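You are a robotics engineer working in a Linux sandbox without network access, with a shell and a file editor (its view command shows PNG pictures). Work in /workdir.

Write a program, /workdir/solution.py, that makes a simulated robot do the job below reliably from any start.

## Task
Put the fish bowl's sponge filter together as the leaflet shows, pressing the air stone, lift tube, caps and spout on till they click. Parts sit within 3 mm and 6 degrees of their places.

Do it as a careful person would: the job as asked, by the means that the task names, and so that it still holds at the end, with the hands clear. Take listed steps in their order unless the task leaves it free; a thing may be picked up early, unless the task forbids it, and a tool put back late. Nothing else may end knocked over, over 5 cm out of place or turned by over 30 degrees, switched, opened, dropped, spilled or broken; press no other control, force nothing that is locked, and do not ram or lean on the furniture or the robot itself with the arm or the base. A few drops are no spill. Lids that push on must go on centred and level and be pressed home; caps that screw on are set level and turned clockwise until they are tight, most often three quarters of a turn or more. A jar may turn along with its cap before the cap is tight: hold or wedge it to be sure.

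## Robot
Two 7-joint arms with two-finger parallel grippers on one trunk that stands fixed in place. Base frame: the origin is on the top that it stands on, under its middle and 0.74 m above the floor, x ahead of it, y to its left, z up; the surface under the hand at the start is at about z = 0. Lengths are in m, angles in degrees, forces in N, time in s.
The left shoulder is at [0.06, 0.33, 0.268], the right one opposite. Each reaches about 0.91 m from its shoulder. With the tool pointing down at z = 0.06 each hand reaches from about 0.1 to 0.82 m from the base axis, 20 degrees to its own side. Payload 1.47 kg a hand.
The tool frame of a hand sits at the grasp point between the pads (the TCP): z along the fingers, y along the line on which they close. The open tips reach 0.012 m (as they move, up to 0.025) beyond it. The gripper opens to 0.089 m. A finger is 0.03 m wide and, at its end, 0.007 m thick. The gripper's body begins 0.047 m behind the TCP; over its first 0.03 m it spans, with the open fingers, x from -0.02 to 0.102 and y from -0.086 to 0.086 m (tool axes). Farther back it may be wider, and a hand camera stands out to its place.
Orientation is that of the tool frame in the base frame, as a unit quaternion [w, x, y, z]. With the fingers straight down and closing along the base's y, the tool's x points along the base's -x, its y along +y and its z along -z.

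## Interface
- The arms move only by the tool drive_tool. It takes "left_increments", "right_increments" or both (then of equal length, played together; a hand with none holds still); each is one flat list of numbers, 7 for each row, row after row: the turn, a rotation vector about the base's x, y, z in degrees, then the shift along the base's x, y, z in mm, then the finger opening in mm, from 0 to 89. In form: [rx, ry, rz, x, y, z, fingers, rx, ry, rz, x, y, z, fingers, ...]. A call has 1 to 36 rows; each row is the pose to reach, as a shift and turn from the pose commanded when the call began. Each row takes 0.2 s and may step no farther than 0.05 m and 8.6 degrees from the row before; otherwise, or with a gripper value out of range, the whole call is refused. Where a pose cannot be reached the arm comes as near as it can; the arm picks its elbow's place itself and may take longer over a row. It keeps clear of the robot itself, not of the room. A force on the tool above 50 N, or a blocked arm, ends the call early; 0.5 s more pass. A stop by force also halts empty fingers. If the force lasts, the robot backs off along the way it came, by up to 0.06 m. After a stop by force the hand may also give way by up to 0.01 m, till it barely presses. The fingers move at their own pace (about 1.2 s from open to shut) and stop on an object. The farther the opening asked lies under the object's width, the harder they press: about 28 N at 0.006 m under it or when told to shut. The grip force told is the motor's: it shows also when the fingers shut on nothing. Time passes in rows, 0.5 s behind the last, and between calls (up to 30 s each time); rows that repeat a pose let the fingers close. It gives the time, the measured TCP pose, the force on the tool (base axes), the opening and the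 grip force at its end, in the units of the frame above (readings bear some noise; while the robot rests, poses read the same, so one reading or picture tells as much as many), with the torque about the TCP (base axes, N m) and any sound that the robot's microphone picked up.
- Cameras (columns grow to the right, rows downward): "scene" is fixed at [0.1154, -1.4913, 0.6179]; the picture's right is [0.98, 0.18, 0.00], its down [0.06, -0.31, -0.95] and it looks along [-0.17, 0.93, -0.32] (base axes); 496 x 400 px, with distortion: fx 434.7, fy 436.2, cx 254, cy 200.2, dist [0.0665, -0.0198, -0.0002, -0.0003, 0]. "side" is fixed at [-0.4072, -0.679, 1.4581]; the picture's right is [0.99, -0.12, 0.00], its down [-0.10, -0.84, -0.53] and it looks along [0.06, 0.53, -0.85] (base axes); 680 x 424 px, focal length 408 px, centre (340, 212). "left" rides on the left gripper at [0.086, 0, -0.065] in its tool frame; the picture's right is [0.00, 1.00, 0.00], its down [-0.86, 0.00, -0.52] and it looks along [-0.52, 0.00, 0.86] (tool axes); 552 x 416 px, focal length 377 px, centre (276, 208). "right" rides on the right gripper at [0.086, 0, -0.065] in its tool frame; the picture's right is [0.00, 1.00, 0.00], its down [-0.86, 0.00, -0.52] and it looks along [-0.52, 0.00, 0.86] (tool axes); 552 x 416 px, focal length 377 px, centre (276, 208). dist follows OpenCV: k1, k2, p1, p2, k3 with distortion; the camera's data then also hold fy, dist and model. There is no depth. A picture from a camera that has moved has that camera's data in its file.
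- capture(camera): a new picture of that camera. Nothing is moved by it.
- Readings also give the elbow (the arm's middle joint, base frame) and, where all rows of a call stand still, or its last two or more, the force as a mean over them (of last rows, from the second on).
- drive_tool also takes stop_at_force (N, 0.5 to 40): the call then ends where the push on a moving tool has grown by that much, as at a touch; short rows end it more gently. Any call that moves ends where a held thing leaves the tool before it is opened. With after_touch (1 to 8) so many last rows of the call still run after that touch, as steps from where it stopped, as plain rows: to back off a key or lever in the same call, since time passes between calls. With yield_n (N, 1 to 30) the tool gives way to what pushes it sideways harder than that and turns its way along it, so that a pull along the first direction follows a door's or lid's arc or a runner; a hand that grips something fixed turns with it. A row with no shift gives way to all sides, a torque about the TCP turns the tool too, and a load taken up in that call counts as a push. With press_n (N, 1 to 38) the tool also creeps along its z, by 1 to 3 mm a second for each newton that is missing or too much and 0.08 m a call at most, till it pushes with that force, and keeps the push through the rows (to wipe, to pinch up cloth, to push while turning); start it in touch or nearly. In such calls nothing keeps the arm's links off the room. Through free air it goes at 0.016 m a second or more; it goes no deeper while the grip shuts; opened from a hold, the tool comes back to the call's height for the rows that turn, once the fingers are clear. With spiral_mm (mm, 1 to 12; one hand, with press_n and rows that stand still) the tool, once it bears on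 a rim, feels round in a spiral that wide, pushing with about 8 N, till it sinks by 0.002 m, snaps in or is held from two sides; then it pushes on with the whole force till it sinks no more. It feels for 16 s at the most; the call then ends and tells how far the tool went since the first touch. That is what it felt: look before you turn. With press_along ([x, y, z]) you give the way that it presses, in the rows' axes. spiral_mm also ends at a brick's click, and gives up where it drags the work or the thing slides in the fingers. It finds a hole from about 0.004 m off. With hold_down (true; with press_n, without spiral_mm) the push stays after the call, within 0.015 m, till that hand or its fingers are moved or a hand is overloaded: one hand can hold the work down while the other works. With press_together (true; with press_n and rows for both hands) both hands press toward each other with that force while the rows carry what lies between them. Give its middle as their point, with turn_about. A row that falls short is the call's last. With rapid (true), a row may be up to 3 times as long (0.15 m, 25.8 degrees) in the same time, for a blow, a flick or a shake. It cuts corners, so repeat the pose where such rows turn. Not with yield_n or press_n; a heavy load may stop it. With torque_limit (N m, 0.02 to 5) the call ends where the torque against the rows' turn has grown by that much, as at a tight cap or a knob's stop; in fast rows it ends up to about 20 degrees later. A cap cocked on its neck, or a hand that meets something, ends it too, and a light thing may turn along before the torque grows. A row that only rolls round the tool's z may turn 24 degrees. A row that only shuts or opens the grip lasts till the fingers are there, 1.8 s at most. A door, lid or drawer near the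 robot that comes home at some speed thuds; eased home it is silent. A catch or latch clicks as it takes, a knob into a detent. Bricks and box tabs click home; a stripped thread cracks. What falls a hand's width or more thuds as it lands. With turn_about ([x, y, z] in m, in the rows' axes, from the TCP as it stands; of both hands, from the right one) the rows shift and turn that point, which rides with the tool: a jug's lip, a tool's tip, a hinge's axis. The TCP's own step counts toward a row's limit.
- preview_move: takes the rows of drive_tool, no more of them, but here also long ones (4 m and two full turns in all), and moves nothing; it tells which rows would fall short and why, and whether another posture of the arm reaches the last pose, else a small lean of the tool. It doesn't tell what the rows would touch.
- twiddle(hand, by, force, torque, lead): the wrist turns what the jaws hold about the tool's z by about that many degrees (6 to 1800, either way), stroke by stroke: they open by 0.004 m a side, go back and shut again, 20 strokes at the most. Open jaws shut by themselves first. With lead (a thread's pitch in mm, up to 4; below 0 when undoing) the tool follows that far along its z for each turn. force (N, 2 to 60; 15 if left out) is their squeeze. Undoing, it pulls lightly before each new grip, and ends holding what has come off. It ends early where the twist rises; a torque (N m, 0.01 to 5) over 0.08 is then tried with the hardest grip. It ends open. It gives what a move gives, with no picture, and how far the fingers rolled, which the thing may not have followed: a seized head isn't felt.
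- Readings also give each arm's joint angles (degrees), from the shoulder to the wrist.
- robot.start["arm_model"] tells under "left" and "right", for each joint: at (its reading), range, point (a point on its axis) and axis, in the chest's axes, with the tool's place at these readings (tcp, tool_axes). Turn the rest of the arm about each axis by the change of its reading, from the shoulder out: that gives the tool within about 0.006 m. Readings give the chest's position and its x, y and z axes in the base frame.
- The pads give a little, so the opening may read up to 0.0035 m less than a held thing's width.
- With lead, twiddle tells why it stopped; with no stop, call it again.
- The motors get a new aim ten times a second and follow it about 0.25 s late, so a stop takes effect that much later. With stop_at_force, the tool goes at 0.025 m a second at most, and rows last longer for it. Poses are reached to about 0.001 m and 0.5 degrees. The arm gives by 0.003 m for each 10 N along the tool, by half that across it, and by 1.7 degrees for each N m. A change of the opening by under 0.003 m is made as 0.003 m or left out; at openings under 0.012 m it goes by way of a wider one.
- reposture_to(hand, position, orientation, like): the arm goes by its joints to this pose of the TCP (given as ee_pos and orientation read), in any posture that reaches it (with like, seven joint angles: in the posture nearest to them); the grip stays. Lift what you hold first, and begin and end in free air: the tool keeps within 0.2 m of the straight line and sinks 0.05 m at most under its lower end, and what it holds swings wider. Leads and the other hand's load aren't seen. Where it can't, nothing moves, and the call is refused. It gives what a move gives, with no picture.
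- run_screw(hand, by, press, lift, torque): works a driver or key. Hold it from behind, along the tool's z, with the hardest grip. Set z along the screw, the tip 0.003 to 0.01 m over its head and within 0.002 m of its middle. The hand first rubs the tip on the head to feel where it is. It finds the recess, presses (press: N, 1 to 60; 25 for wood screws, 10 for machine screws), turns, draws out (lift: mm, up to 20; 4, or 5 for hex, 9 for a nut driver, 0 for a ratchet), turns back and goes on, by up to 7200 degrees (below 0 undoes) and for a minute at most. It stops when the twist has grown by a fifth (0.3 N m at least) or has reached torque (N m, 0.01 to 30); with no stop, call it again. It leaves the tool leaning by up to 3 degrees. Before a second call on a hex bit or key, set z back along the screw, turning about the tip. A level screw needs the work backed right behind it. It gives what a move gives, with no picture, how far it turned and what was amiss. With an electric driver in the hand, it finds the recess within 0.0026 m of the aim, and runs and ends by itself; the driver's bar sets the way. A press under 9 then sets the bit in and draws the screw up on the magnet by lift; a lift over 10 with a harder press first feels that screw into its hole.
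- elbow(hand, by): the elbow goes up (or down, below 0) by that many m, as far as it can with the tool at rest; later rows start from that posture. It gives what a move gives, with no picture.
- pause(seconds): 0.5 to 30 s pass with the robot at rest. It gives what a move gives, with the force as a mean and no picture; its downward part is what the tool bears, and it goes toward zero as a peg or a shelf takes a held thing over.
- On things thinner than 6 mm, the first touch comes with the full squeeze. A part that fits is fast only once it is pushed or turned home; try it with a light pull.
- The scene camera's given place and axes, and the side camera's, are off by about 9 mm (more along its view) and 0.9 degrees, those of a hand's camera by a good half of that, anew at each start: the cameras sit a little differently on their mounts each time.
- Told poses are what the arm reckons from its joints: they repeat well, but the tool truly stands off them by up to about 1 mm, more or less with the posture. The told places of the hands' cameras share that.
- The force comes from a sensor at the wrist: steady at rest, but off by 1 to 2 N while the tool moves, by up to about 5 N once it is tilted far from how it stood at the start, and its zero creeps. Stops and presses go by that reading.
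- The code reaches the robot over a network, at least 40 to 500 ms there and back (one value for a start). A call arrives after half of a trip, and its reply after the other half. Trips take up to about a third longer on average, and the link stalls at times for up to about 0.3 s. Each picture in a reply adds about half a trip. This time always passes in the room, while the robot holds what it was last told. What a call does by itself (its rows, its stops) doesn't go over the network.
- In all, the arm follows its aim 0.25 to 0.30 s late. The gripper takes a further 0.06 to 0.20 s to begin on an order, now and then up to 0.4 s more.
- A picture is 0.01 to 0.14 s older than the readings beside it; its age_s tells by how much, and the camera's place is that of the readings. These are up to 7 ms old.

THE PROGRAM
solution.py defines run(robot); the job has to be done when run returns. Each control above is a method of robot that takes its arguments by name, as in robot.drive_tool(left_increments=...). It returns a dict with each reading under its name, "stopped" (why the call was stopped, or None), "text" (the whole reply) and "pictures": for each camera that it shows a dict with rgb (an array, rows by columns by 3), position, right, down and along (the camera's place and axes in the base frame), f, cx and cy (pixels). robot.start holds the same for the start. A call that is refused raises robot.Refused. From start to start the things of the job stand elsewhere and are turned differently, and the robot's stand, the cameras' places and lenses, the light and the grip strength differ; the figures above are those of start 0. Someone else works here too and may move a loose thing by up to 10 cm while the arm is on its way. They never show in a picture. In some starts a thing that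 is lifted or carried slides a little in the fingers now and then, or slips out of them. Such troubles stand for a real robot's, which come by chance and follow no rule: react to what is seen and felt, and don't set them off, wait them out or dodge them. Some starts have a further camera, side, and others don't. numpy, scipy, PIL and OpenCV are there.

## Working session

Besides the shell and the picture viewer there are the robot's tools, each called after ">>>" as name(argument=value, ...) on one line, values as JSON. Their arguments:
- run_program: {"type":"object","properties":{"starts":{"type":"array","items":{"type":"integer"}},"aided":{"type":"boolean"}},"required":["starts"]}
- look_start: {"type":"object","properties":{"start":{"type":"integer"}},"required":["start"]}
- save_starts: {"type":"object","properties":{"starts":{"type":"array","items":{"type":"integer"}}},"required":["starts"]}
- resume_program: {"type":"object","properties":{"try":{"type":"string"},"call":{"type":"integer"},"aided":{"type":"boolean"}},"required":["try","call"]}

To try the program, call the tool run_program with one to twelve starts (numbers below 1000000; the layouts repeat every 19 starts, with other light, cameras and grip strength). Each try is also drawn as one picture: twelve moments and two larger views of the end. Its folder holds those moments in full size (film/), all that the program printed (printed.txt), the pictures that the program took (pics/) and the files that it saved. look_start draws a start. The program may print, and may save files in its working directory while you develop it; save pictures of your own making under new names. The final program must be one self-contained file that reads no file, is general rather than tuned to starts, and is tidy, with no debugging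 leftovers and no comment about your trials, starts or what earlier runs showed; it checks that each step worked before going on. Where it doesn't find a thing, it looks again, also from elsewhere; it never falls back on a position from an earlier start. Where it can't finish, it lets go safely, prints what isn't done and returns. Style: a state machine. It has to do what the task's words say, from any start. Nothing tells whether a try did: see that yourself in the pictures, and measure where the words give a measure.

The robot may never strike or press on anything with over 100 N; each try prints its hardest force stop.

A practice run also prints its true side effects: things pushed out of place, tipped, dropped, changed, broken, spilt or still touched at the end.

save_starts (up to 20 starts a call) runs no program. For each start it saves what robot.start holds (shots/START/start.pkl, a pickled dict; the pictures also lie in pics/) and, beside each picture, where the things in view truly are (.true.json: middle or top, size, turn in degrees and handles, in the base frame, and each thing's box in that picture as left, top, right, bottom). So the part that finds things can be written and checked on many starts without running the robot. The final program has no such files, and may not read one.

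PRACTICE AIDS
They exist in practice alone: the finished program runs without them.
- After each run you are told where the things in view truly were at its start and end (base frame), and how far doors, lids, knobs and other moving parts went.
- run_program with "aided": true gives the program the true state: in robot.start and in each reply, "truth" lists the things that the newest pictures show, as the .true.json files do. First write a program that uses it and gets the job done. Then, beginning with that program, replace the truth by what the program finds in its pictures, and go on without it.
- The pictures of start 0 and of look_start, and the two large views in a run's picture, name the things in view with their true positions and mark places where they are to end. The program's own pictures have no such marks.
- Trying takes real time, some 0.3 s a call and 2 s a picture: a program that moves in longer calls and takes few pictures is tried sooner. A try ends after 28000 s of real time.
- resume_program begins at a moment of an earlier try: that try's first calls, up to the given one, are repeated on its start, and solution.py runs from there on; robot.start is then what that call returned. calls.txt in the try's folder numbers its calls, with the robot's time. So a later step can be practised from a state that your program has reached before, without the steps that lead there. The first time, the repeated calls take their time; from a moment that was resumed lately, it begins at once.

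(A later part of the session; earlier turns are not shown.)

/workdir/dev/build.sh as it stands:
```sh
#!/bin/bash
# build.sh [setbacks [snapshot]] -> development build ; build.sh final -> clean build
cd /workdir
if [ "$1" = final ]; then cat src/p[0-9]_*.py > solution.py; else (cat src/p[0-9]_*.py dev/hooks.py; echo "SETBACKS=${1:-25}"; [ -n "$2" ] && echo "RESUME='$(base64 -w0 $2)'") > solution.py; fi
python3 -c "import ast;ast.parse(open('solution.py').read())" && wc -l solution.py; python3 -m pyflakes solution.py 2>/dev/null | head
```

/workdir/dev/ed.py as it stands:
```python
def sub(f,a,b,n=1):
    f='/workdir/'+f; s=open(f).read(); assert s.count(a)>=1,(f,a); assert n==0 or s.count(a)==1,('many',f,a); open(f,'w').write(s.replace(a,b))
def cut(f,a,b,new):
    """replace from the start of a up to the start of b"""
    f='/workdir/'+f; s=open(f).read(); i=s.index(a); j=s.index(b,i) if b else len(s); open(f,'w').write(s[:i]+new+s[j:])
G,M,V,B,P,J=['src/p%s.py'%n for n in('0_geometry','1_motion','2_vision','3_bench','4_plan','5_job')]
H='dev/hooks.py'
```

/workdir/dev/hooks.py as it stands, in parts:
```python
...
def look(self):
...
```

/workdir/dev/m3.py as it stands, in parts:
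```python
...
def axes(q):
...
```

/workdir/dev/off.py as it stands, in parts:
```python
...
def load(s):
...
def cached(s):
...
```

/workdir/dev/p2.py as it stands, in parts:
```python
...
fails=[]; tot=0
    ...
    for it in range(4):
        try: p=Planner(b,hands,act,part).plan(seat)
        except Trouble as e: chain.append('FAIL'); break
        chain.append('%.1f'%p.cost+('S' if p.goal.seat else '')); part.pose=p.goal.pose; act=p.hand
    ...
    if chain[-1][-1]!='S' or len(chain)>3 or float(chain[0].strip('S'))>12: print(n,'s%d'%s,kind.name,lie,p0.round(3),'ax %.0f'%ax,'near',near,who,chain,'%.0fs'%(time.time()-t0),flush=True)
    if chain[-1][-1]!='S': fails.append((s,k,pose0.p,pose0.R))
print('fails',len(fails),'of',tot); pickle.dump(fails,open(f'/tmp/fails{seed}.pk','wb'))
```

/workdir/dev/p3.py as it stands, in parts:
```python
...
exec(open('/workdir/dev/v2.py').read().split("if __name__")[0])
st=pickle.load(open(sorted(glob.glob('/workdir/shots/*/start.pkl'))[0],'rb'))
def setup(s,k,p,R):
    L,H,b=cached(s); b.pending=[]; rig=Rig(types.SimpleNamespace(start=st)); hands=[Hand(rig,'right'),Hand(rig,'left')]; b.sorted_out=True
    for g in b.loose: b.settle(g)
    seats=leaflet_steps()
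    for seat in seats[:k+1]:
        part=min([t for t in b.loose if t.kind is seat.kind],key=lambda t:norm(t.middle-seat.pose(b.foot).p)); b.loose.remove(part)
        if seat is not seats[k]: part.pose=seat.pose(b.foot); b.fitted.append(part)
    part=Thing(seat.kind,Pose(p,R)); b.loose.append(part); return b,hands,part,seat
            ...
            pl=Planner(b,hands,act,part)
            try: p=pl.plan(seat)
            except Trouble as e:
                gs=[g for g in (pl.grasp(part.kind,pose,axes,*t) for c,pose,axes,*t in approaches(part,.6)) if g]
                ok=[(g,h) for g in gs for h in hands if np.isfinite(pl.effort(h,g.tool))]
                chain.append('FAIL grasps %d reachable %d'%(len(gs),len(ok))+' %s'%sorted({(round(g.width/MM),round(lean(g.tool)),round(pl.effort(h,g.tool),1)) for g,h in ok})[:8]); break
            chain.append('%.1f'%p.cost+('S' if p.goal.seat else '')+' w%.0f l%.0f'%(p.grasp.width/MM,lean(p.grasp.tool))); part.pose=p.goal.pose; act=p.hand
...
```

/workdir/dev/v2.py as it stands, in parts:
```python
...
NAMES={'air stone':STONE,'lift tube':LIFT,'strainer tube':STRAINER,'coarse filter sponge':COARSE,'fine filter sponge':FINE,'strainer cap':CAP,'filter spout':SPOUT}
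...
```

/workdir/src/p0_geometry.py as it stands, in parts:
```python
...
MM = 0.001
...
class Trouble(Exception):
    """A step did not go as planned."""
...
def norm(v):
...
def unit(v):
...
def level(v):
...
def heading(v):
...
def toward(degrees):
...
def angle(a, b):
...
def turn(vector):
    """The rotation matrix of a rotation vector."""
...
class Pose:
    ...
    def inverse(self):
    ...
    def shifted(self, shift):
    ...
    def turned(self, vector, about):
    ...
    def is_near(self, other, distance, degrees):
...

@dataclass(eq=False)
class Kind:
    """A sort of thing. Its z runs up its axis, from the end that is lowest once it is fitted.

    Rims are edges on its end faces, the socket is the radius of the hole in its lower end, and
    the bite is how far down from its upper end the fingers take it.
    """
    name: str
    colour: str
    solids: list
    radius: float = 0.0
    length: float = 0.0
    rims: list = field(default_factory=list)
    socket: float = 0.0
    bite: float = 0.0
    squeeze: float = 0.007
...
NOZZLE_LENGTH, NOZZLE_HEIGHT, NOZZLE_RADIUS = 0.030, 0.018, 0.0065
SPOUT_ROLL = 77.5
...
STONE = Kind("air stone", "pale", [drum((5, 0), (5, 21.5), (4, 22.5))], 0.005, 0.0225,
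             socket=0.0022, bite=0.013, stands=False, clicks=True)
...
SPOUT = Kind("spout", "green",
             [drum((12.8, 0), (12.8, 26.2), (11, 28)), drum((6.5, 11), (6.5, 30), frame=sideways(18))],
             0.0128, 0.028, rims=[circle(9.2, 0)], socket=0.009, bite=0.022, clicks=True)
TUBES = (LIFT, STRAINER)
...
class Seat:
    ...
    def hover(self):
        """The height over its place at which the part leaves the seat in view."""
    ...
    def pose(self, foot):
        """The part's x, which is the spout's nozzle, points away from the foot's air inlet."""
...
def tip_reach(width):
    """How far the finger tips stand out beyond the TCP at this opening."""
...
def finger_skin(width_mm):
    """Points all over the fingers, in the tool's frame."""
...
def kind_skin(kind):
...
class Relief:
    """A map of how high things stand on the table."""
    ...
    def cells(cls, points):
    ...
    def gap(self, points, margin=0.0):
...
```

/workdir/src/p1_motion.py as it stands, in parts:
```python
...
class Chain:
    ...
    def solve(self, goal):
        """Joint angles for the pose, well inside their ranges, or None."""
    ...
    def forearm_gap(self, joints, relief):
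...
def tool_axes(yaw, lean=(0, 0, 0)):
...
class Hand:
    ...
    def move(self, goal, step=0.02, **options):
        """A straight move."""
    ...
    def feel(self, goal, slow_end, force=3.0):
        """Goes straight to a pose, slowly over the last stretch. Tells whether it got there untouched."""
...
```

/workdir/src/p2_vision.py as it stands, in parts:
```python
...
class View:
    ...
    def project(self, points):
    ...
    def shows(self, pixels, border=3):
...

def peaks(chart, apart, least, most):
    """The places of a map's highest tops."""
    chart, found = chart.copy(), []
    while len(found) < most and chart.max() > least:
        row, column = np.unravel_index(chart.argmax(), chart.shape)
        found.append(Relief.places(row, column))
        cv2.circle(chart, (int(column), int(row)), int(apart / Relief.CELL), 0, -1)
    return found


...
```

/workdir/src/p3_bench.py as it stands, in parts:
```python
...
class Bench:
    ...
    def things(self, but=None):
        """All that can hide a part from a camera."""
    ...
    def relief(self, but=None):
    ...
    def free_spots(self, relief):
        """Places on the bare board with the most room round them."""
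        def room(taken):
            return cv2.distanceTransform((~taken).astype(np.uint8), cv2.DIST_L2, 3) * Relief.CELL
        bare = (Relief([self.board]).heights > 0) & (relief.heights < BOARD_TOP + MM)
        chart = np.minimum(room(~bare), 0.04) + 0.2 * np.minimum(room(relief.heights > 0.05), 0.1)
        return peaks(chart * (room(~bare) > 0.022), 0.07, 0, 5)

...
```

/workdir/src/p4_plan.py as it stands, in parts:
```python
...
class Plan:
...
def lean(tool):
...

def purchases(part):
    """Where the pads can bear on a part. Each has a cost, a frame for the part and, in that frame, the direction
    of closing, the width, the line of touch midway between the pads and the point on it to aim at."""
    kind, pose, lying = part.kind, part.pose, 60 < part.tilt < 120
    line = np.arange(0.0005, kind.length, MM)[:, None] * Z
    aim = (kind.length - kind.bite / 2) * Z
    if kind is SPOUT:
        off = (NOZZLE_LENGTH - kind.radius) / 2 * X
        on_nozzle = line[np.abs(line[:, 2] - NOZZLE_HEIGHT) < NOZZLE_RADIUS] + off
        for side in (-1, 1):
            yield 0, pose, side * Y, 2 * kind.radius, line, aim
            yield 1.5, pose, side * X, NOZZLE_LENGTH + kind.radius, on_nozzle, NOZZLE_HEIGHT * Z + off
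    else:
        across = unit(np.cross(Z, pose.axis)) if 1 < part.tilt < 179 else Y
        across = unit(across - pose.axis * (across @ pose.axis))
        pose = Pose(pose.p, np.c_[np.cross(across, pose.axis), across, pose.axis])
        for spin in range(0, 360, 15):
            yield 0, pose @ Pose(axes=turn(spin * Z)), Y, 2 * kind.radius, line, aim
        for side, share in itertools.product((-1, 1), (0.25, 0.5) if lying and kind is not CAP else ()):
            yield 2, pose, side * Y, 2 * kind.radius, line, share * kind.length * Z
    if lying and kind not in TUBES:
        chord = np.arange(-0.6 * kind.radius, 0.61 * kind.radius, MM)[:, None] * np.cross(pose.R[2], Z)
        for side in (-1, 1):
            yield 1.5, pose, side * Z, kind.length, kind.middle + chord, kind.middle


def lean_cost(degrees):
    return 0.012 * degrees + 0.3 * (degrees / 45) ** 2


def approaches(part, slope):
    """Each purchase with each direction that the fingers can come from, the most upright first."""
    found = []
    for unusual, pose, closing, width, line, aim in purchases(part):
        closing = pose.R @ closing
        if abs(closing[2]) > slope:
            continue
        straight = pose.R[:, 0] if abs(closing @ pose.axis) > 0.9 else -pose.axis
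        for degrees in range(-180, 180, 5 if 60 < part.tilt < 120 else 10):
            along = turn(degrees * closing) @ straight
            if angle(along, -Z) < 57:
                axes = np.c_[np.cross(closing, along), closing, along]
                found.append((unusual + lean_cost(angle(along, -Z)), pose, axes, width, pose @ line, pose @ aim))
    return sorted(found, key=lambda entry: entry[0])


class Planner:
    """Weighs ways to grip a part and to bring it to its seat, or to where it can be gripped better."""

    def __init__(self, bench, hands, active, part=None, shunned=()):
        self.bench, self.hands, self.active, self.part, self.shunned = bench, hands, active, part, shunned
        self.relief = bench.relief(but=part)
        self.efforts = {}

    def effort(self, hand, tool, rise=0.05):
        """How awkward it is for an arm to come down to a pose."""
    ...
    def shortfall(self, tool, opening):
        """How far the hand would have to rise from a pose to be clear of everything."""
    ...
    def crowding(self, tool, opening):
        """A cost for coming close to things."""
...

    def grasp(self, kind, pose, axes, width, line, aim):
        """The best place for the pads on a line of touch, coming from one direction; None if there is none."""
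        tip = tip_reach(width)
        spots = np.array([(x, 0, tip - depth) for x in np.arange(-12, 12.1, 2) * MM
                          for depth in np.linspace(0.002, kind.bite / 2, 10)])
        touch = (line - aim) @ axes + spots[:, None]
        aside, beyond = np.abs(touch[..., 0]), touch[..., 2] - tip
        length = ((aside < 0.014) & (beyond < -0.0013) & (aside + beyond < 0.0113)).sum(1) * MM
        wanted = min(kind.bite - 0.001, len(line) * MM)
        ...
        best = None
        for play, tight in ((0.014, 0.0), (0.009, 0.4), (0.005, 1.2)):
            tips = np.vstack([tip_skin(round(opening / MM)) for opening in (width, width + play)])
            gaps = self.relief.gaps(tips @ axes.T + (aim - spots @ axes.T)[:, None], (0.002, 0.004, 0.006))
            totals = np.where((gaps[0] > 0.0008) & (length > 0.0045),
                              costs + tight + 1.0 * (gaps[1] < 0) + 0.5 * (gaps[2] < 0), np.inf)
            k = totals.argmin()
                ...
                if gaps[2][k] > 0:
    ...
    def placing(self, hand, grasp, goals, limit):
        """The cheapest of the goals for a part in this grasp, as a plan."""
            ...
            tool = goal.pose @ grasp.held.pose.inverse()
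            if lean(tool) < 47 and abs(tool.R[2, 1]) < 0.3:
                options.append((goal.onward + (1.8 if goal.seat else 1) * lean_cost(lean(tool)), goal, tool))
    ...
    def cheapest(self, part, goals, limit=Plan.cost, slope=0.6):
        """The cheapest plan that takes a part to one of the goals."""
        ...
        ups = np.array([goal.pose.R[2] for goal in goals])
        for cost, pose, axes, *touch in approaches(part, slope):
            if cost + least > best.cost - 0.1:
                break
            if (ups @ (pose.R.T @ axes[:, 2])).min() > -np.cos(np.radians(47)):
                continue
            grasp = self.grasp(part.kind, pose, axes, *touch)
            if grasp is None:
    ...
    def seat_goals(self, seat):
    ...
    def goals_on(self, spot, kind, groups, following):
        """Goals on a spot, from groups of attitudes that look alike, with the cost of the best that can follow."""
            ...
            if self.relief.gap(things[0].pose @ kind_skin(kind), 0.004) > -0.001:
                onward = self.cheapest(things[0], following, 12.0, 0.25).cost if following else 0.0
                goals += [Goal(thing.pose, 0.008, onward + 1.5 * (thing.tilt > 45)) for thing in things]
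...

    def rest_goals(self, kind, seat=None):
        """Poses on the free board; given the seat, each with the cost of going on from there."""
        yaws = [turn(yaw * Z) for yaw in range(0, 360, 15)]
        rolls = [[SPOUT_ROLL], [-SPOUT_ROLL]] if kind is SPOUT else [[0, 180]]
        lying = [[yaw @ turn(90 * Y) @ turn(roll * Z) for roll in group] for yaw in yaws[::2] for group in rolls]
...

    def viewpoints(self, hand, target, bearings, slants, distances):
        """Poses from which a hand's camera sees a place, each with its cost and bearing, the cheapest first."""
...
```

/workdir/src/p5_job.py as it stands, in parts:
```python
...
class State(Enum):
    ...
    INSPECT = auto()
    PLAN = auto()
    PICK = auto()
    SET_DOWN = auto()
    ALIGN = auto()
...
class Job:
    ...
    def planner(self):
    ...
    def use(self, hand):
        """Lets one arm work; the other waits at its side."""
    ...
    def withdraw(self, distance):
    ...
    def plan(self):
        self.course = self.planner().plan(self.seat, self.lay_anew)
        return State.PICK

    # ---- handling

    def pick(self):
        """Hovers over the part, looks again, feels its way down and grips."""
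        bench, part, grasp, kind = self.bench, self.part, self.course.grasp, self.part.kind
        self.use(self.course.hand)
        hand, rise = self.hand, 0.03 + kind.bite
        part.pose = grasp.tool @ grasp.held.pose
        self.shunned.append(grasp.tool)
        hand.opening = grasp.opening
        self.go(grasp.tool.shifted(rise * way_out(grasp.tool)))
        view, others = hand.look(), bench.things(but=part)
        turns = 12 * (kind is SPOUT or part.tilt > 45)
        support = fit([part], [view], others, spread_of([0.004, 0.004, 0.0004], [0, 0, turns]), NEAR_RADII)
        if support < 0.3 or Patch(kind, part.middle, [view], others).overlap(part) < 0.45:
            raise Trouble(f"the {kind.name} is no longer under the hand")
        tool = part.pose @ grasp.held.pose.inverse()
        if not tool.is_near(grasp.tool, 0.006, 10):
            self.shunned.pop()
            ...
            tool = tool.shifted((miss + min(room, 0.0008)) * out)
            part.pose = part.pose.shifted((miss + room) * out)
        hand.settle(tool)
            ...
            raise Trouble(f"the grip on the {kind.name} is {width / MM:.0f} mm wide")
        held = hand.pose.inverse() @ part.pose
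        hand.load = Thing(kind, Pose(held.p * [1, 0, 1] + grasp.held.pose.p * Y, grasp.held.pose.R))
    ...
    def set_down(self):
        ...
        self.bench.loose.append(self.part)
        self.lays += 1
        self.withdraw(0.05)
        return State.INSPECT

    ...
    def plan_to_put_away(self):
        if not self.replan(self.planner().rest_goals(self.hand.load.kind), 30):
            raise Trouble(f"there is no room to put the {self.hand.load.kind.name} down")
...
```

```bash
cd /workdir; cat > /tmp/d5.py <<'E'
import sys; sys.argv=['x']
exec(open('/workdir/dev/p3.py').read().split("if __name__=='__main__':\n  for seed")[0])
F=pickle.load(open('/tmp/fails1.pk','rb'))[1:2]+pickle.load(open('/tmp/fails2.pk','rb'))[3:4]
for f in F:
    b,hands,part,seat=setup(*f); pl=Planner(b,hands,hands[0],part)
    goals=pl.rest_goals(SPOUT,seat); print(len(goals),sorted({(round(angle(g.pose.axis,Z)),round(g.onward,1)) for g in goals})[:12])
    for c,pose,axes,*t in approaches(part,.6):
        if angle(axes[:,2],-Z)<35: continue
        g=pl.grasp(part.kind,pose,axes,*t)
        print(' w%.0f lean %.0f'%(t[0]/MM,angle(axes[:,2],-Z)),g and ('cost %.1f'%g.cost,[round(pl.effort(h,g.tool),1) for h in hands],[round(pl.placing(h,g,goals,30).cost,1) for h in hands]))
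E
python3 /tmp/d5.py
```

```text
180 [(0, np.float64(0.3)), (0, np.float64(0.6)), (0, np.float64(0.8)), (0, np.float64(1.0)), (0, np.float64(1.1)), (0, np.float64(1.3)), (0, np.float64(1.4)), (0, np.float64(1.7)), (0, np.float64(1.8)), (0, np.float64(1.9)), (0, np.float64(2.0)), (0, np.float64(2.2))]
 w26 lean 40 ('cost 0.1', [np.float64(1.5), np.float64(8.3)], [30, 30])
 w26 lean 40 None
 w26 lean 40 ('cost 0.3', [inf, inf], [30, 30])
 w26 lean 40 None
 w26 lean 50 None
 w26 lean 50 ('cost 0.5', [inf, inf], [30, 30])
 w26 lean 50 ('cost 0.2', [np.float64(1.7), np.float64(10.7)], [30, 30])
 w26 lean 50 None
 w43 lean 40 None
 w43 lean 40 ('cost 0.3', [np.float64(1.7), np.float64(0.2)], [30, 30])
 w43 lean 40 ('cost 0.4', [inf, inf], [30, 30])
 w43 lean 40 None
 w43 lean 50 None
 w43 lean 50 ('cost 1.6', [inf, np.float64(0.5)], [30, 30])
 w43 lean 50 ('cost 0.4', [inf, inf], [30, 30])
 w43 lean 50 None
180 [(0, np.float64(0.9)), (0, np.float64(1.0)), (0, np.float64(1.1)), (0, np.float64(1.3)), (0, np.float64(1.4)), (0, np.float64(1.5)), (0, np.float64(1.6)), (0, np.float64(1.7)), (0, np.float64(1.8)), (0, np.float64(2.1)), (0, np.float64(2.2)), (0, np.float64(2.3))]
 w26 lean 40 ('cost 0.2', [inf, inf], [30, 30])
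 w26 lean 40 None
 w26 lean 40 None
 w26 lean 40 ('cost 0.2', [inf, inf], [30, 30])
 w26 lean 50 None
 w26 lean 50 None
 w26 lean 50 ('cost 0.3', [inf, inf], [30, 30])
 w26 lean 50 None
 w43 lean 40 None
 w43 lean 40 ('cost 1.3', [inf, inf], [30, 30])
 w43 lean 40 ('cost 2.0', [np.float64(9.6), np.float64(1.4)], [30, 30])
 w43 lean 40 None
 w43 lean 50 None
 w43 lean 50 ('cost 1.1', [inf, inf], [30, 30])
 w43 lean 50 ('cost 2.0', [inf, inf], [30, 30])
 w43 lean 50 None
```

```bash
cd /workdir; cat > /tmp/e4.py <<'E'
exec(open('/workdir/dev/ed.py').read())
sub(P,"rolls = [[SPOUT_ROLL], [-SPOUT_ROLL]] if kind is SPOUT else [[0, 180]]","rolls = [[SPOUT_ROLL, 90], [-SPOUT_ROLL, -90]] if kind is SPOUT else [[0, 180]]")
sub(P,"if lean(tool) < 47 and abs","if lean(tool) < (47 if goal.seat else 53) and abs")
sub(P,"> -np.cos(np.radians(47)):","> -np.cos(np.radians(47 if goals[0].seat else 53)):")
E
python3 /tmp/e4.py && dev/build.sh;  python3 /tmp/d5.py | grep "w43.*cost"; export OMP_NUM_THREADS=1; (timeout 500 python3 dev/p2.py 3 90 > /tmp/mc1.txt 2>&1 &  timeout 500 python3 dev/p2.py 4 90 > /tmp/mc2.txt 2>&1; wait); cat /tmp/mc1.txt /tmp/mc2.txt
```

```text
2304 solution.py
 w43 lean 40 ('cost 0.3', [np.float64(1.7), np.float64(0.2)], [30, 30])
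 w43 lean 40 ('cost 0.4', [inf, inf], [30, 30])
 w43 lean 50 ('cost 1.6', [inf, np.float64(0.5)], [np.float64(8.9), np.float64(11.6)])
 w43 lean 50 ('cost 0.4', [inf, inf], [np.float64(9.6), np.float64(12.3)])
 w43 lean 40 ('cost 1.3', [inf, inf], [30, 30])
 w43 lean 40 ('cost 2.0', [np.float64(9.6), np.float64(1.4)], [30, 30])
 w43 lean 50 ('cost 1.1', [inf, inf], [15.0, 30])
 w43 lean 50 ('cost 2.0', [inf, inf], [30, 30])
19 s5 cap down [ 0.388 -0.003  0.015] ax -168 near 0.014 foot ['FAIL'] 9s
22 s17 spout side [0.316 0.108 0.022] ax -44 near 0.004 spout ['12.7', '7.8S'] 26s
29 s3 cap down [ 0.19  -0.056  0.015] ax 167 near 1  ['22.8', '5.5', '3.5', '0.3S'] 34s
52 s2 air stone side [0.14  0.294 0.005] ax -78 near 0.004 air stone/edge ['FAIL'] 7s
54 s10 spout down [ 0.213 -0.084  0.023] ax 6 near 1  ['FAIL'] 12s
55 s3 cap down [ 0.172 -0.193  0.015] ax 167 near 1  ['16.5', '5.5', '3.5', '0.3S'] 35s
0 s13 spout down [0.299 0.314 0.023] ax -61 near 1  ['FAIL'] 11s
5 s6 spout down [0.449 0.054 0.023] ax 6 near 0.04 fine sponge ['FAIL'] 13s
6 s17 spout down [0.292 0.116 0.023] ax 81 near 1  ['15.3', '7.0', '0.6S'] 26s
20 s2 cap down [ 0.434 -0.241  0.007] ax 122 near 1  ['10.2', '4.8', '3.3', '0.3S'] 27s
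55 s2 cap down [ 0.301 -0.274  0.007] ax -177 near 1  ['10.6', '6.1', '4.5', '1.5S'] 40s
```

```bash
cd /workdir; cat > /tmp/e5.py <<'E'
exec(open('/workdir/dev/ed.py').read())
cut(P,'    def rest_goals(self','    def viewpoints(self','''    def rest_goals(self, kind, seat=None, inverted=False):
        """Poses on the free board; given the seat, each with the cost of going on from there."""
        yaws = [turn(yaw * Z) for yaw in range(0, 360, 15)]
        rolls = [[SPOUT_ROLL, 90], [-SPOUT_ROLL, -90]] if kind is SPOUT else [[0, 180]]
        lying = [[yaw @ turn(90 * Y) @ turn(roll * Z) for roll in group] for yaw in yaws[::2] for group in rolls]
        standing = [[yaw] for yaw in yaws[::2]] if kind is SPOUT else [yaws] * kind.stands
        on_head = [[axes @ turn(180 * X) for axes in group] for group in standing] * inverted
        final, goals = self.seat_goals(seat) if seat else [], []
        for spot in self.bench.free_spots(self.relief):
            upright = self.goals_on(spot, kind, standing, final)
            flat = self.goals_on(spot, kind, lying, final and (upright or final))
            goals += upright + flat + self.goals_on(spot, kind, on_head, final and (flat or final))
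        return goals

    def plan(self, seat, lay_anew=False):
        """Straight to the seat if that goes well, else by way of a free spot. None if there is no grip."""
        direct = Plan() if lay_anew else self.cheapest(self.part, self.seat_goals(seat))
        if direct.cost > (3.5 if self.part.tilt < 45 else 5.5):
            goals = self.rest_goals(seat.kind, seat, self.part.tilt > 120)
            staged = self.cheapest(self.part, goals, direct.cost - 1.5 if direct.hand else 30) if goals else Plan()
            if staged.hand:
                return staged
        if direct.hand is None:
            raise Trouble(f"no grip on the {seat.kind.name} is found")
        return direct

''')
sub(P,"self.cheapest(things[0], following, 12.0, 0.25)","self.cheapest(things[0], following, 16.0, 0.25)")
sub(J,"self.planner().rest_goals(self.hand.load.kind), 30)","self.planner().rest_goals(self.hand.load.kind, inverted=True), 30)")
sub('dev/p1.py',"L,H,b=cached(s);","L,H,b=cached(s); b.pending=[];")
E
python3 /tmp/e5.py && dev/build.sh; export OMP_NUM_THREADS=1; (python3 dev/p3.py 3 > /tmp/mc1.txt 2>&1 &  python3 dev/p3.py 4 > /tmp/mc2.txt 2>&1; wait); cat /tmp/mc1.txt /tmp/mc2.txt; python3 dev/p1.py 7 15
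```

```text
2306 solution.py
Traceback (most recent call last):
  File "/workdir/dev/p3.py", line 14, in <module>
    for f in pickle.load(open(f'/tmp/fails{seed}.pk','rb')):
                         ~~~~^^^^^^^^^^^^^^^^^^^^^^^^^^^^^
FileNotFoundError: [Errno 2] No such file or directory: '/tmp/fails3.pk'
Traceback (most recent call last):
  File "/workdir/dev/p3.py", line 14, in <module>
    for f in pickle.load(open(f'/tmp/fails{seed}.pk','rb')):
                         ~~~~^^^^^^^^^^^^^^^^^^^^^^^^^^^^^
FileNotFoundError: [Errno 2] No such file or directory: '/tmp/fails4.pk'
start 7
   FAIL no grip on the air stone is found [0.483 0.283 0.006] 90
  cap            [0.47 0.35] t  0 l SEAT cost 1.8 g0.1 w27+14 lean 0/0 yaw 105/-105 fall 0 2.1s
  spout          [ 0.22 -0.1 ] t 90 l rest[ 0.28 -0.09]90 cost 10.3 g0.0 w28+14 lean 1/2 yaw -92/90 fall 0 13.2s
  spout          [ 0.29 -0.09] t 90 l rest[ 0.29 -0.09]0 cost 6.1 g1.4 w43+14 lean 51/40 yaw 6/90 fall 0 14.1s
  spout          [ 0.29 -0.09] t  0 l SEAT cost 0.9 g0.0 w26+14 lean 0/0 yaw 180/0 fall 0 0.2s
start 15
  air stone      [0.35 0.14] t 90 r rest[0.21 0.13]90 cost 6.0 g0.0 w10+14 lean 0/0 yaw -99/-0 fall 0 5.4s
  air stone      [0.22 0.13] t 90 r SEAT cost 4.5 g1.2 w10+14 lean 50/40 yaw 0/-150 fall 0 0.3s
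  strainer tube  [0.31 0.03] t  0 l SEAT cost 1.6 g0.0 w14+14 lean 0/0 yaw 0/90 fall 0 2.4s
  coarse sponge  [ 0.14 -0.16] t 21 l SEAT cost 1.5 g0.0 w45+14 lean 11/30 yaw 10/60 fall 0 0.9s
  coarse sponge  [0.16 0.15] t  0 l SEAT cost 1.5 g0.0 w45+14 lean 30/30 yaw 120/75 fall 0 1.8s
  fine sponge    [ 0.22 -0.19] t  0 l SEAT cost 0.1 g0.0 w45+14 lean 0/0 yaw 0/-105 fall 0 0.3s
  fine sponge    [ 0.35 -0.31] t  0 l SEAT cost 0.4 g0.0 w45+14 lean 10/10 yaw -15/90 fall 0 0.8s
  cap            [0.17 0.01] t  0 l SEAT cost 0.9 g0.3 w27+14 lean 10/10 yaw 75/-105 fall 0 0.8s
  cap            [0.2  0.07] t  0 l SEAT cost 1.1 g0.4 w27+14 lean 10/10 yaw 150/-105 fall 0 1.4s
   FAIL no grip on the spout is found [ 0.135 -0.035  0.018] 23
```

```bash
cd /workdir; cat > /tmp/d6.py <<'E'
exec(open('/workdir/dev/v2.py').read().split("if __name__")[0])
ims=[]
for s,kind in ((7,STONE),(15,SPOUT)):
    L,H,b=cached(s); g=[t for t in b.loose if t.kind is kind][0]
    es=[e for e in L if e['tag'] not in('survey','foot') and NAMES[e['tag'].rsplit(' ',1)[0]] is g.kind]
    print(s,len(es),b.board.pose.p.round(3),heading(b.board.pose.R[:,0]),b.leaflets[0].pose.p.round(3),heading(b.leaflets[0].pose.R[:,0]),b.mat.pose.p.round(3),[t for t in L[0]['all'] if NAMES.get(t['name']) is kind])
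    vs=[e['v'] for e in es][:2] or [e['v'] for e in L if e['tag']=='survey']
    vs=[v for v in vs if v.shows(v.project(g.middle))]
    for v in (vs*2)[:2]:
        c=v.project(g.middle).astype(int); im=np.clip(v.image,0,255).astype(np.uint8)[...,::-1]; im=cv2.copyMakeBorder(im,120,120,120,120,0)
        ims.append(cv2.resize(im[c[1]+20:c[1]+220,c[0]+20:c[0]+220],None,fx=2,fy=2,interpolation=cv2.INTER_CUBIC))
cv2.imwrite('/tmp/m.png',np.vstack([np.hstack(ims[:2]),np.hstack(ims[2:])]))
E
python3 /tmp/d6.py
```

```text
7 4 [ 0.361  0.126 -0.   ] 0.015174556876327556 [ 0.503  0.126 -0.   ] 0.015174556876327556 [ 0.361  0.413 -0.   ] [{'name': 'air stone', 'centre': [0.485, 0.283, 0.005], 'size': [0.01, 0.01, 0.022], 'yaw': -65.0, 'tilt': 91, 'foot_top_z': [-0.002, 0.013]}]
15 2 [ 0.262 -0.075 -0.   ] -0.101062919549582 [ 0.4   -0.075 -0.   ] -0.101062919549582 [ 0.262  0.212 -0.   ] [{'name': 'filter spout', 'centre': [0.127, -0.033, 0.015], 'size': [0.026, 0.043, 0.028], 'yaw': -86.0, 'tilt': 24, 'foot_top_z': [-0.008, 0.037]}]
```

View /tmp/m.png

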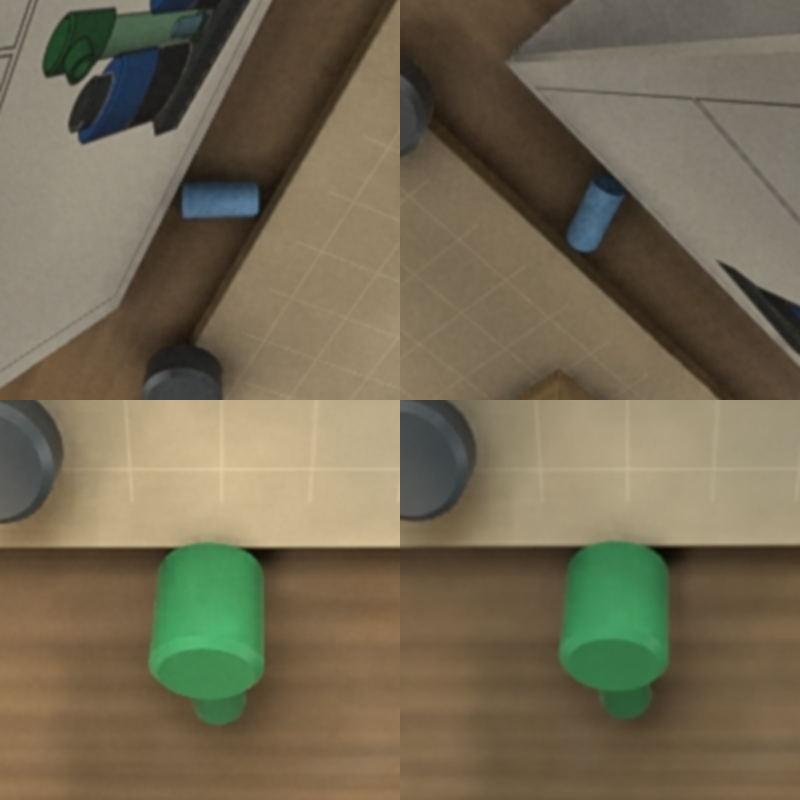

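```bash
cd /workdir; cat > /tmp/d7.py <<'E'
import sys; sys.argv=['x']
exec(open('/workdir/dev/p3.py').read().split("if __name__=='__main__':\n  for seed")[0])
L,H,b=cached(15); g=[t for t in b.loose if t.kind is SPOUT][0]; print(g.pose.p,g.pose.R.round(2))
b,hands,part,seat=setup(15,10,g.pose.p,g.pose.R); pl=Planner(b,hands,hands[0],part)
for c,pose,axes,*t in approaches(part,.6):
    g=pl.grasp(part.kind,pose,axes,*t)
    if g or angle(axes[:,2],-Z)<30: print(' w%.0f lean %.0f'%(t[0]/MM,angle(axes[:,2],-Z)),axes[:,2].round(2),axes[:,0].round(1),g and ('cost %.1f'%g.cost,[round(float(pl.effort(h,g.tool)),1) for h in hands],[None if h.chain.solve(g.tool) is None else (h.chain.solve(g.tool).round().tolist(),round(h.chain.forearm_gap(h.chain.solve(g.tool),pl.relief),3)) for h in hands]))
E
python3 /tmp/d7.py
```

```text
[ 0.14175239 -0.03232808  0.0015193 ] [[-0.91  0.07 -0.41]
 [-0.09 -0.99  0.04]
 [-0.41  0.08  0.91]]
 w26 lean 6 [ 0.08 -0.07 -0.99] [-1.  -0.1 -0.1] None
 w26 lean 6 [ 0.08 -0.07 -0.99] [1.  0.1 0.1] None
 w26 lean 7 [-0.1  -0.08 -0.99] [-1.  -0.1  0.1] None
 w26 lean 7 [-0.1  -0.08 -0.99] [ 1.   0.1 -0.1] ('cost 1.8', [0.0, 1.1], [([75.0, -2.0, 0.0, 157.0, 8.0, 32.0, 64.0], 0.202), ([78.0, 3.0, 0.0, 153.0, 18.0, 21.0, 65.0], 0.192)])
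 w26 lean 15 [ 0.25 -0.06 -0.97] [-1.  -0.1 -0.2] None
 w26 lean 15 [ 0.25 -0.06 -0.97] [1.  0.1 0.2] None
 w26 lean 16 [-0.27 -0.09 -0.96] [-1.  -0.   0.3] None
 w26 lean 16 [-0.27 -0.09 -0.96] [ 1.   0.  -0.3] None
 w26 lean 24 [ 0.41 -0.04 -0.91] [-0.9 -0.1 -0.4] None
 w26 lean 24 [ 0.41 -0.04 -0.91] [0.9 0.1 0.4] None
 w26 lean 26 [-0.43 -0.1  -0.9 ] [-0.9 -0.   0.4] None
 w26 lean 26 [-0.43 -0.1  -0.9 ] [ 0.9  0.  -0.4] None
 w26 lean 36 [-0.58 -0.1  -0.81] [-0.8 -0.   0.6] ('cost 2.0', [1.7, 2.0], [([58.0, 12.0, 0.0, 141.0, 32.0, 57.0, -149.0], 0.065), ([61.0, 14.0, 0.0, 139.0, 46.0, 51.0, -154.0], 0.165)])
 w43 lean 24 [ 0.41 -0.04 -0.91] [-0.1  1.  -0.1] None
 w43 lean 24 [ 0.41 -0.04 -0.91] [ 0.1 -1.   0.1] None
 w43 lean 25 [ 0.39  0.13 -0.91] [-0.1  1.   0.1] None
 w43 lean 25 [ 0.39  0.13 -0.91] [ 0.1 -1.  -0.1] None
 w43 lean 28 [ 0.42 -0.21 -0.88] [ 0.   1.  -0.2] None
 w43 lean 28 [ 0.42 -0.21 -0.88] [-0.  -1.   0.2] None
 w43 lean 28 [ 0.36  0.3  -0.88] [-0.2  0.9  0.2] None
 w43 lean 28 [ 0.36  0.3  -0.88] [ 0.2 -0.9 -0.2] None
```

```bash
cd /workdir; cat > /tmp/e6.py <<'E'
exec(open('/workdir/dev/ed.py').read())
sub(P,'''@dataclass
class Grasp:''','''@dataclass
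class Purchase:
    """Where the pads can bear on a part: the part's pose once it is gripped and, in its frame, the direction
    of closing, the line of touch midway between the pads and the point on it to aim at."""
    cost: float
    pose: Pose
    closing: np.ndarray
    width: float
    line: np.ndarray
    aim: np.ndarray
    least_play: float = 0.0


@dataclass
class Grasp:''')
cut(P,'def purchases(part):','def lean_cost','''def purchases(part):
    """Across the part, end to end, or, for the air stone, askew, so that the closing fingers turn it."""
    kind, pose, lying = part.kind, part.pose, 60 < part.tilt < 120
    line = np.arange(0.0005, kind.length, MM)[:, None] * Z
    aim, width = (kind.length - kind.bite / 2) * Z, 2 * kind.radius
    if kind is SPOUT:
        off = (NOZZLE_LENGTH - kind.radius) / 2 * X
        on_nozzle = line[np.abs(line[:, 2] - NOZZLE_HEIGHT) < NOZZLE_RADIUS] + off
        for side in (-1, 1):
            yield Purchase(0, pose, side * Y, width, line, aim)
            yield Purchase(1.5, pose, side * X, NOZZLE_LENGTH + kind.radius, on_nozzle, NOZZLE_HEIGHT * Z + off)
    else:
        across = unit(np.cross(Z, pose.axis)) if 1 < part.tilt < 179 else Y
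        across = unit(across - pose.axis * (across @ pose.axis))
        pose = Pose(pose.p, np.c_[np.cross(across, pose.axis), across, pose.axis])
        for spin in range(0, 360, 15):
            yield Purchase(0, pose @ Pose(axes=turn(spin * Z)), Y, width, line, aim)
    for side in (-1, 1) * lying:
        if kind in TUBES + (STONE,):
            for share in (0.25, 0.5):
                yield Purchase(2, pose, side * Y, width, line, share * kind.length * Z)
        if kind not in TUBES:
            chord = np.arange(-0.6 * kind.radius, 0.61 * kind.radius, MM)[:, None] * np.cross(pose.R[2], Z)
            yield Purchase(1.5, pose, side * Z, kind.length, kind.middle + chord, kind.middle)
        for skew in (-25, -13, 13, 25) * (kind is STONE):
            yield Purchase(3, pose.turned(skew * Z, part.middle), side * Y, width, line, kind.middle, abs(skew) / 2 * MM)


''')
cut(P,'def approaches(part, slope):','class Planner:','''def approaches(part, slope):
    """Each purchase with each direction that the fingers can come from, the most upright first."""
    found = []
    for purchase in purchases(part):
        pose, closing = purchase.pose, purchase.pose.R @ purchase.closing
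        if abs(closing[2]) > slope:
            continue
        straight = pose.R[:, 0] if purchase.closing[2] else -pose.axis
        for degrees in range(-180, 180, 5 if 60 < part.tilt < 120 or part.kind is SPOUT else 10):
            along = turn(degrees * closing) @ straight
            if angle(along, -Z) < 57:
                axes = np.c_[np.cross(closing, along), closing, along]
                found.append((purchase.cost + lean_cost(angle(along, -Z)), purchase, axes))
    return sorted(found, key=lambda entry: entry[0])


''')
sub(P,'''    def grasp(self, kind, pose, axes, width, line, aim):
        """The best place for the pads on a line of touch, coming from one direction; None if there is none."""
        tip = tip_reach(width)
''','''    def grasp(self, kind, purchase, axes):
        """The best place for the pads on a line of touch, coming from one direction; None if there is none."""
        pose, width = purchase.pose, purchase.width
        line, aim, tip = pose @ purchase.line, pose @ purchase.aim, tip_reach(width)
''')
sub(P,'''(0.005, 1.2)):
''','''(0.005, 1.2)):
            if play < purchase.least_play:
                break
''')
sub(P,"for cost, pose, axes, *touch in approaches(part, slope):","for cost, purchase, axes in approaches(part, slope):")
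sub(P,"(pose.R.T @ axes[:, 2])","(purchase.pose.R.T @ axes[:, 2])")
sub(P,"self.grasp(part.kind, pose, axes, *touch)","self.grasp(part.kind, purchase, axes)")
sub(P,'''        if direct.hand is None:
            raise Trouble(f"no grip on the {seat.kind.name} is found")
        return direct
''','''        return direct if direct.hand else None

    def shoves(self):
        """The ways that the part can be pushed along the ground, each with the room that it has at the end."""
        skin = self.part.pose @ kind_skin(self.part.kind)
        floor = skin[:, 2].min()
        room = (np.minimum(room_map(self.relief.heights > floor + 0.004), 0.04)
                + np.minimum(room_map(self.relief.heights > 0.05), 0.12))
        least = min(0.0, self.relief.gap(skin)) - 0.002
        for way in map(toward, range(0, 360, 15)):
            for length in np.arange(0.005, 0.051, 0.005):
                if self.relief.gap(skin + length * way) < least:
                    break
                if length > 0.018:
                    yield room[Relief.cells(self.part.middle + length * way)] + 0.3 * length, length * way

    def nudge(self):
        """A stroke of the shut fingers that pushes the part to where it has more room: hand, start and shift."""
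        part, best = self.part, (12.0, None, None, None)
        skin, shoves = part.pose @ kind_skin(part.kind), sorted(self.shoves(), key=lambda shove: -shove[0])
        leans = [np.zeros(3)] + [degrees * toward(bearing) for degrees in (20, 35) for bearing in range(0, 360, 45)]
        for (room, shift), leaning, quarter in itertools.product(shoves, leans, range(4)):
            cost = (shoves[0][0] - room) / 0.01 + lean_cost(norm(leaning)) + 0.5 * (quarter % 2 == 0)
            if cost > best[0]:
                continue
            way, axes = unit(shift), tool_axes(heading(shift) + 90 * quarter, leaning)
            tips = finger_skin(0) @ axes.T
            tips = tips[tips[:, 2] < tips[:, 2].min() + np.ptp(skin[:, 2]) / 2]
            place = level(part.middle - tips.mean(0)) + (skin[:, 2].min() + 0.002 - tips[:, 2].min()) * Z
            start = Pose(place + ((skin @ way).min() - 0.004 - ((tips + place) @ way).max()) * way, axes)
            rise = max(self.shortfall(start.shifted(share * shift), 0) for share in (0, 0.3, 0.6, 1))
            if rise > 0.4 * np.ptp(skin[:, 2]):
                continue
            start = start.shifted(rise * Z)
            cost += self.crowding(start, 0) + 2 * sum(start.is_near(tool, 0.02, 20) for tool in self.shunned)
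            for hand in self.hands:
                spent = cost + max(self.effort(hand, start), self.effort(hand, start.shifted(shift)))
                if spent < best[0]:
                    best = (spent, hand, start, shift)
        if best[1] is None:
            raise Trouble(f"the fingers can't get at the {part.kind.name}")
        return best[1:]
''')
cut(B,'        def room(taken):','        bare = ','')
sub(B,'''        chart = np.minimum(room(~bare), 0.04) + 0.2 * np.minimum(room(relief.heights > 0.05), 0.1)
        return peaks(chart * (room(~bare) > 0.022), 0.07, 0, 5)''','''        room = room_map(~bare)
        chart = np.minimum(room, 0.04) + 0.2 * np.minimum(room_map(relief.heights > 0.05), 0.1)
        return peaks(chart * (room > 0.022), 0.07, 0, 5)''')
sub(V,'''def peaks(chart''','''def room_map(taken):
    """How far each cell of a map is from the nearest one that is taken."""
    return cv2.distanceTransform((~taken).astype(np.uint8), cv2.DIST_L2, 3) * Relief.CELL


def peaks(chart''')
sub(J,"    PLAN = auto()\n","    PLAN = auto()\n    NUDGE = auto()\n")
sub(J,'''        self.course = self.planner().plan(self.seat, self.lay_anew)
        return State.PICK

    # ---- handling
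''','''        self.course = self.planner().plan(self.seat, self.lay_anew)
        return State.PICK if self.course else State.NUDGE

    # ---- handling

    def nudge(self):
        """Pushes a part that can't be gripped where it lies a little way along the ground."""
        self.setbacks += 1
        hand, start, shift = self.planner().nudge()
        self.use(hand)
        self.shunned.append(start)
        hand.opening = 0.0
        self.hover(start.shifted(0.04 * Z))
        if hand.feel(start, 0.006):
            hand.feel(start.shifted(shift), 0.0, 4)
            self.part.pose = self.part.pose.shifted(level(hand.pose.p - start.p))
        hand.move(hand.pose.shifted(-0.003 * unit(shift)))
        self.withdraw(0.05)
        return State.INSPECT
''')
sub(J,'''        part.pose = grasp.tool @ grasp.held.pose
        self.shunned''','''        self.shunned''')
sub(J,"view, others = hand.look(), bench.things(but=part)","view, others, before = hand.look(), bench.things(but=part), part.pose")
sub(J,"        tool = part.pose @ grasp.held.pose.inverse()\n        if not tool","        tool = part.pose @ before.inverse() @ grasp.tool\n        gripped = tool @ grasp.held.pose\n        if not tool")
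sub(J,"            part.pose = part.pose.shifted((miss + room) * out)","            gripped = gripped.shifted((miss + room) * out)")
sub(J,"held = hand.pose.inverse() @ part.pose","held = hand.pose.inverse() @ gripped")
for f in ('dev/p1.py','dev/p2.py','dev/p3.py'):
    s=open(f).read()
    s=s.replace("try: p=Planner(b,hands,act,part).plan(seat)","try: p=Planner(b,hands,act,part).plan(seat) or nogrip(Planner(b,hands,act,part))").replace("try: p=pl.plan(seat)","try: p=pl.plan(seat) or nogrip(pl)")
    s=s.replace("pl.grasp(part.kind,pose,axes,*t) for c,pose,axes,*t in","pl.grasp(part.kind,pu,axes) for c,pu,axes in").replace("chain.append('FAIL')","chain.append('FAIL %s'%e)").replace("'FAIL grasps %d reachable %d'%(len(gs),len(ok))+' %s'%sorted({(round(g.width/MM),round(lean(g.tool)),round(pl.effort(h,g.tool),1)) for g,h in ok})[:8]","'FAIL grasps %d reachable %d %s.'%(len(gs),len(ok),e)")
    s=s.replace("st=pickle","def nogrip(pl):\n    h,s,d=pl.nudge(); raise Trouble('nudge %s lean %.0f by %s z %.0f.'%(h.name,lean(s),(d/MM).round(),s.p[2]/MM))\nst=pickle",1)
    s=s.replace("    if chain[-1][-1]!='S': fails.append((s,k,pose0.p,pose0.R))","    if chain[-1][-1]!='S': fails.append((s,k,pose0.p,pose0.R)); pickle.dump(fails,open(f'/tmp/fails{seed}.pk','wb'))")
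    open(f,'w').write(s)
E
python3 /tmp/e6.py && dev/build.sh; export OMP_NUM_THREADS=1; (python3 dev/p1.py 7 15 | grep -v "sponge\|cap" > /tmp/mc1.txt 2>&1 &  python3 dev/p3.py 1 2 > /tmp/mc2.txt 2>&1; wait); cat /tmp/mc1.txt /tmp/mc2.txt
```

```text
2383 solution.py
start 7
  air stone      [0.48 0.28] t 90 r rest[ 0.41 -0.08]90 cost 13.8 g2.2 w10+14 lean 10/10 yaw 1/-60 fall 0 12.6s
  air stone      [ 0.42 -0.09] t 90 r SEAT cost 4.5 g1.4 w10+14 lean 55/35 yaw -60/0 fall 0 0.4s
  spout          [ 0.22 -0.1 ] t 90 l rest[ 0.28 -0.09]90 cost 10.3 g0.0 w28+14 lean 1/2 yaw -92/90 fall 0 18.1s
  spout          [ 0.29 -0.09] t 90 l rest[ 0.29 -0.09]0 cost 6.1 g1.4 w43+14 lean 51/40 yaw 6/90 fall 0 17.2s
  spout          [ 0.29 -0.09] t  0 l SEAT cost 0.9 g0.0 w26+14 lean 0/0 yaw 180/0 fall 0 0.2s
start 15
  air stone      [0.35 0.14] t 90 r rest[0.21 0.13]90 cost 6.0 g0.0 w10+14 lean 0/0 yaw -99/-0 fall 0 10.8s
  air stone      [0.22 0.13] t 90 r SEAT cost 4.5 g1.2 w10+14 lean 50/40 yaw 0/-150 fall 0 0.3s
  strainer tube  [0.31 0.03] t  0 l SEAT cost 1.6 g0.0 w14+14 lean 0/0 yaw 0/90 fall 0 2.5s
  spout          [ 0.13 -0.04] t 23 l SEAT cost 4.0 g0.4 w26+14 lean 4/25 yaw -176/180 fall 0 14.5s
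s4 spout [ 0.128 -0.252  0.013] tilt 90 ax 130 ['12.0 w28 l27', '5.3 w43 l50', '0.9S w26 l10'] 33s
s1 spout [ 0.211 -0.156  0.014] tilt 180 ax 14 ['16.1 w26 l30', '13.4 w43 l55', '6.8S w43 l50'] 63s
s7 coarse sponge [0.149 0.282 0.023] tilt 90 ax -136 ['7.4 w31 l25', '3.1S w45 l52'] 16s
s1 lift tube [ 0.283 -0.269  0.019] tilt 90 ax -133 ['8.8 w18 l20', '4.4S w18 l45'] 6s
s7 spout [0.143 0.307 0.013] tilt 90 ax -128 ['11.8 w28 l23', '6.2S w43 l55'] 30s
s17 cap [0.423 0.194 0.022] tilt 90 ax 19 ['FAIL grasps 0 reachable 0 nudge left lean 35 by [ 48. -13.   0.] z 49..'] 10s
s0 spout [0.135 0.253 0.014] tilt 0 ax 0 ['7.5S w26 l45'] 15s
s9 strainer tube [0.291 0.258 0.019] tilt 90 ax 88 ['7.9 w14 l0', '4.3S w14 l45'] 6s
s15 spout [0.206 0.065 0.023] tilt 180 ax 67 ['17.5 w26 l0', '17.5 w26 l0', '17.5 w26 l0', '17.5 w26 l0'] 91s
```

```bash
cd /workdir; cat > /tmp/e7.py <<'E'
exec(open('/workdir/dev/ed.py').read())
sub(P,"self.cheapest(things[0], following, 16.0, 0.25)","self.cheapest(things[0], following, 22.0, 0.25)")
sub(P,"if direct.hand else 30)","if direct.hand else 36)")
sub(J,"        self.lays += 1\n        self.withdraw(0.05)","        self.lays += 1\n        self.setbacks += 2 * (self.lays > 5)\n        self.withdraw(0.05)")
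E
python3 /tmp/e7.py && dev/build.sh; export OMP_NUM_THREADS=1; (python3 dev/mock.py 7 > /tmp/mc1.txt 2>&1 &  python3 dev/mock.py 4 drop:cap foot > /tmp/mc2.txt 2>&1; wait); tail -20 /tmp/mc1.txt /tmp/mc2.txt; grep -c . /tmp/mock7/log.txt; grep -n "Traceback\|TROUBLE\|Error" /tmp/mock7/log.txt /tmp/mock4/log.txt | head -20
```

```text
2384 solution.py
514
/tmp/mock7/log.txt:185:Traceback (most recent call last):
/tmp/mock7/log.txt:196:TypeError: Kind.pinched() missing 1 required positional argument: 'closing'
/tmp/mock7/log.txt:201:Traceback (most recent call last):
/tmp/mock7/log.txt:211:TypeError: Kind.pinched() missing 1 required positional argument: 'closing'
/tmp/mock7/log.txt:214:Traceback (most recent call last):
/tmp/mock7/log.txt:224:TypeError: Kind.pinched() missing 1 required positional argument: 'closing'
/tmp/mock7/log.txt:227:Traceback (most recent call last):
/tmp/mock7/log.txt:237:TypeError: Kind.pinched() missing 1 required positional argument: 'closing'
/tmp/mock7/log.txt:240:Traceback (most recent call last):
/tmp/mock7/log.txt:250:TypeError: Kind.pinched() missing 1 required positional argument: 'closing'
/tmp/mock7/log.txt:253:Traceback (most recent call last):
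/tmp/mock7/log.txt:263:TypeError: Kind.pinched() missing 1 required positional argument: 'closing'
/tmp/mock7/log.txt:266:Traceback (most recent call last):
/tmp/mock7/log.txt:276:TypeError: Kind.pinched() missing 1 required positional argument: 'closing'
/tmp/mock7/log.txt:279:Traceback (most recent call last):
/tmp/mock7/log.txt:289:TypeError: Kind.pinched() missing 1 required positional argument: 'closing'
/tmp/mock7/log.txt:292:Traceback (most recent call last):
/tmp/mock7/log.txt:302:TypeError: Kind.pinched() missing 1 required positional argument: 'closing'
/tmp/mock7/log.txt:305:Traceback (most recent call last):
/tmp/mock7/log.txt:315:TypeError: Kind.pinched() missing 1 required positional argument: 'closing'tail: option used in invalid context -- 2
```

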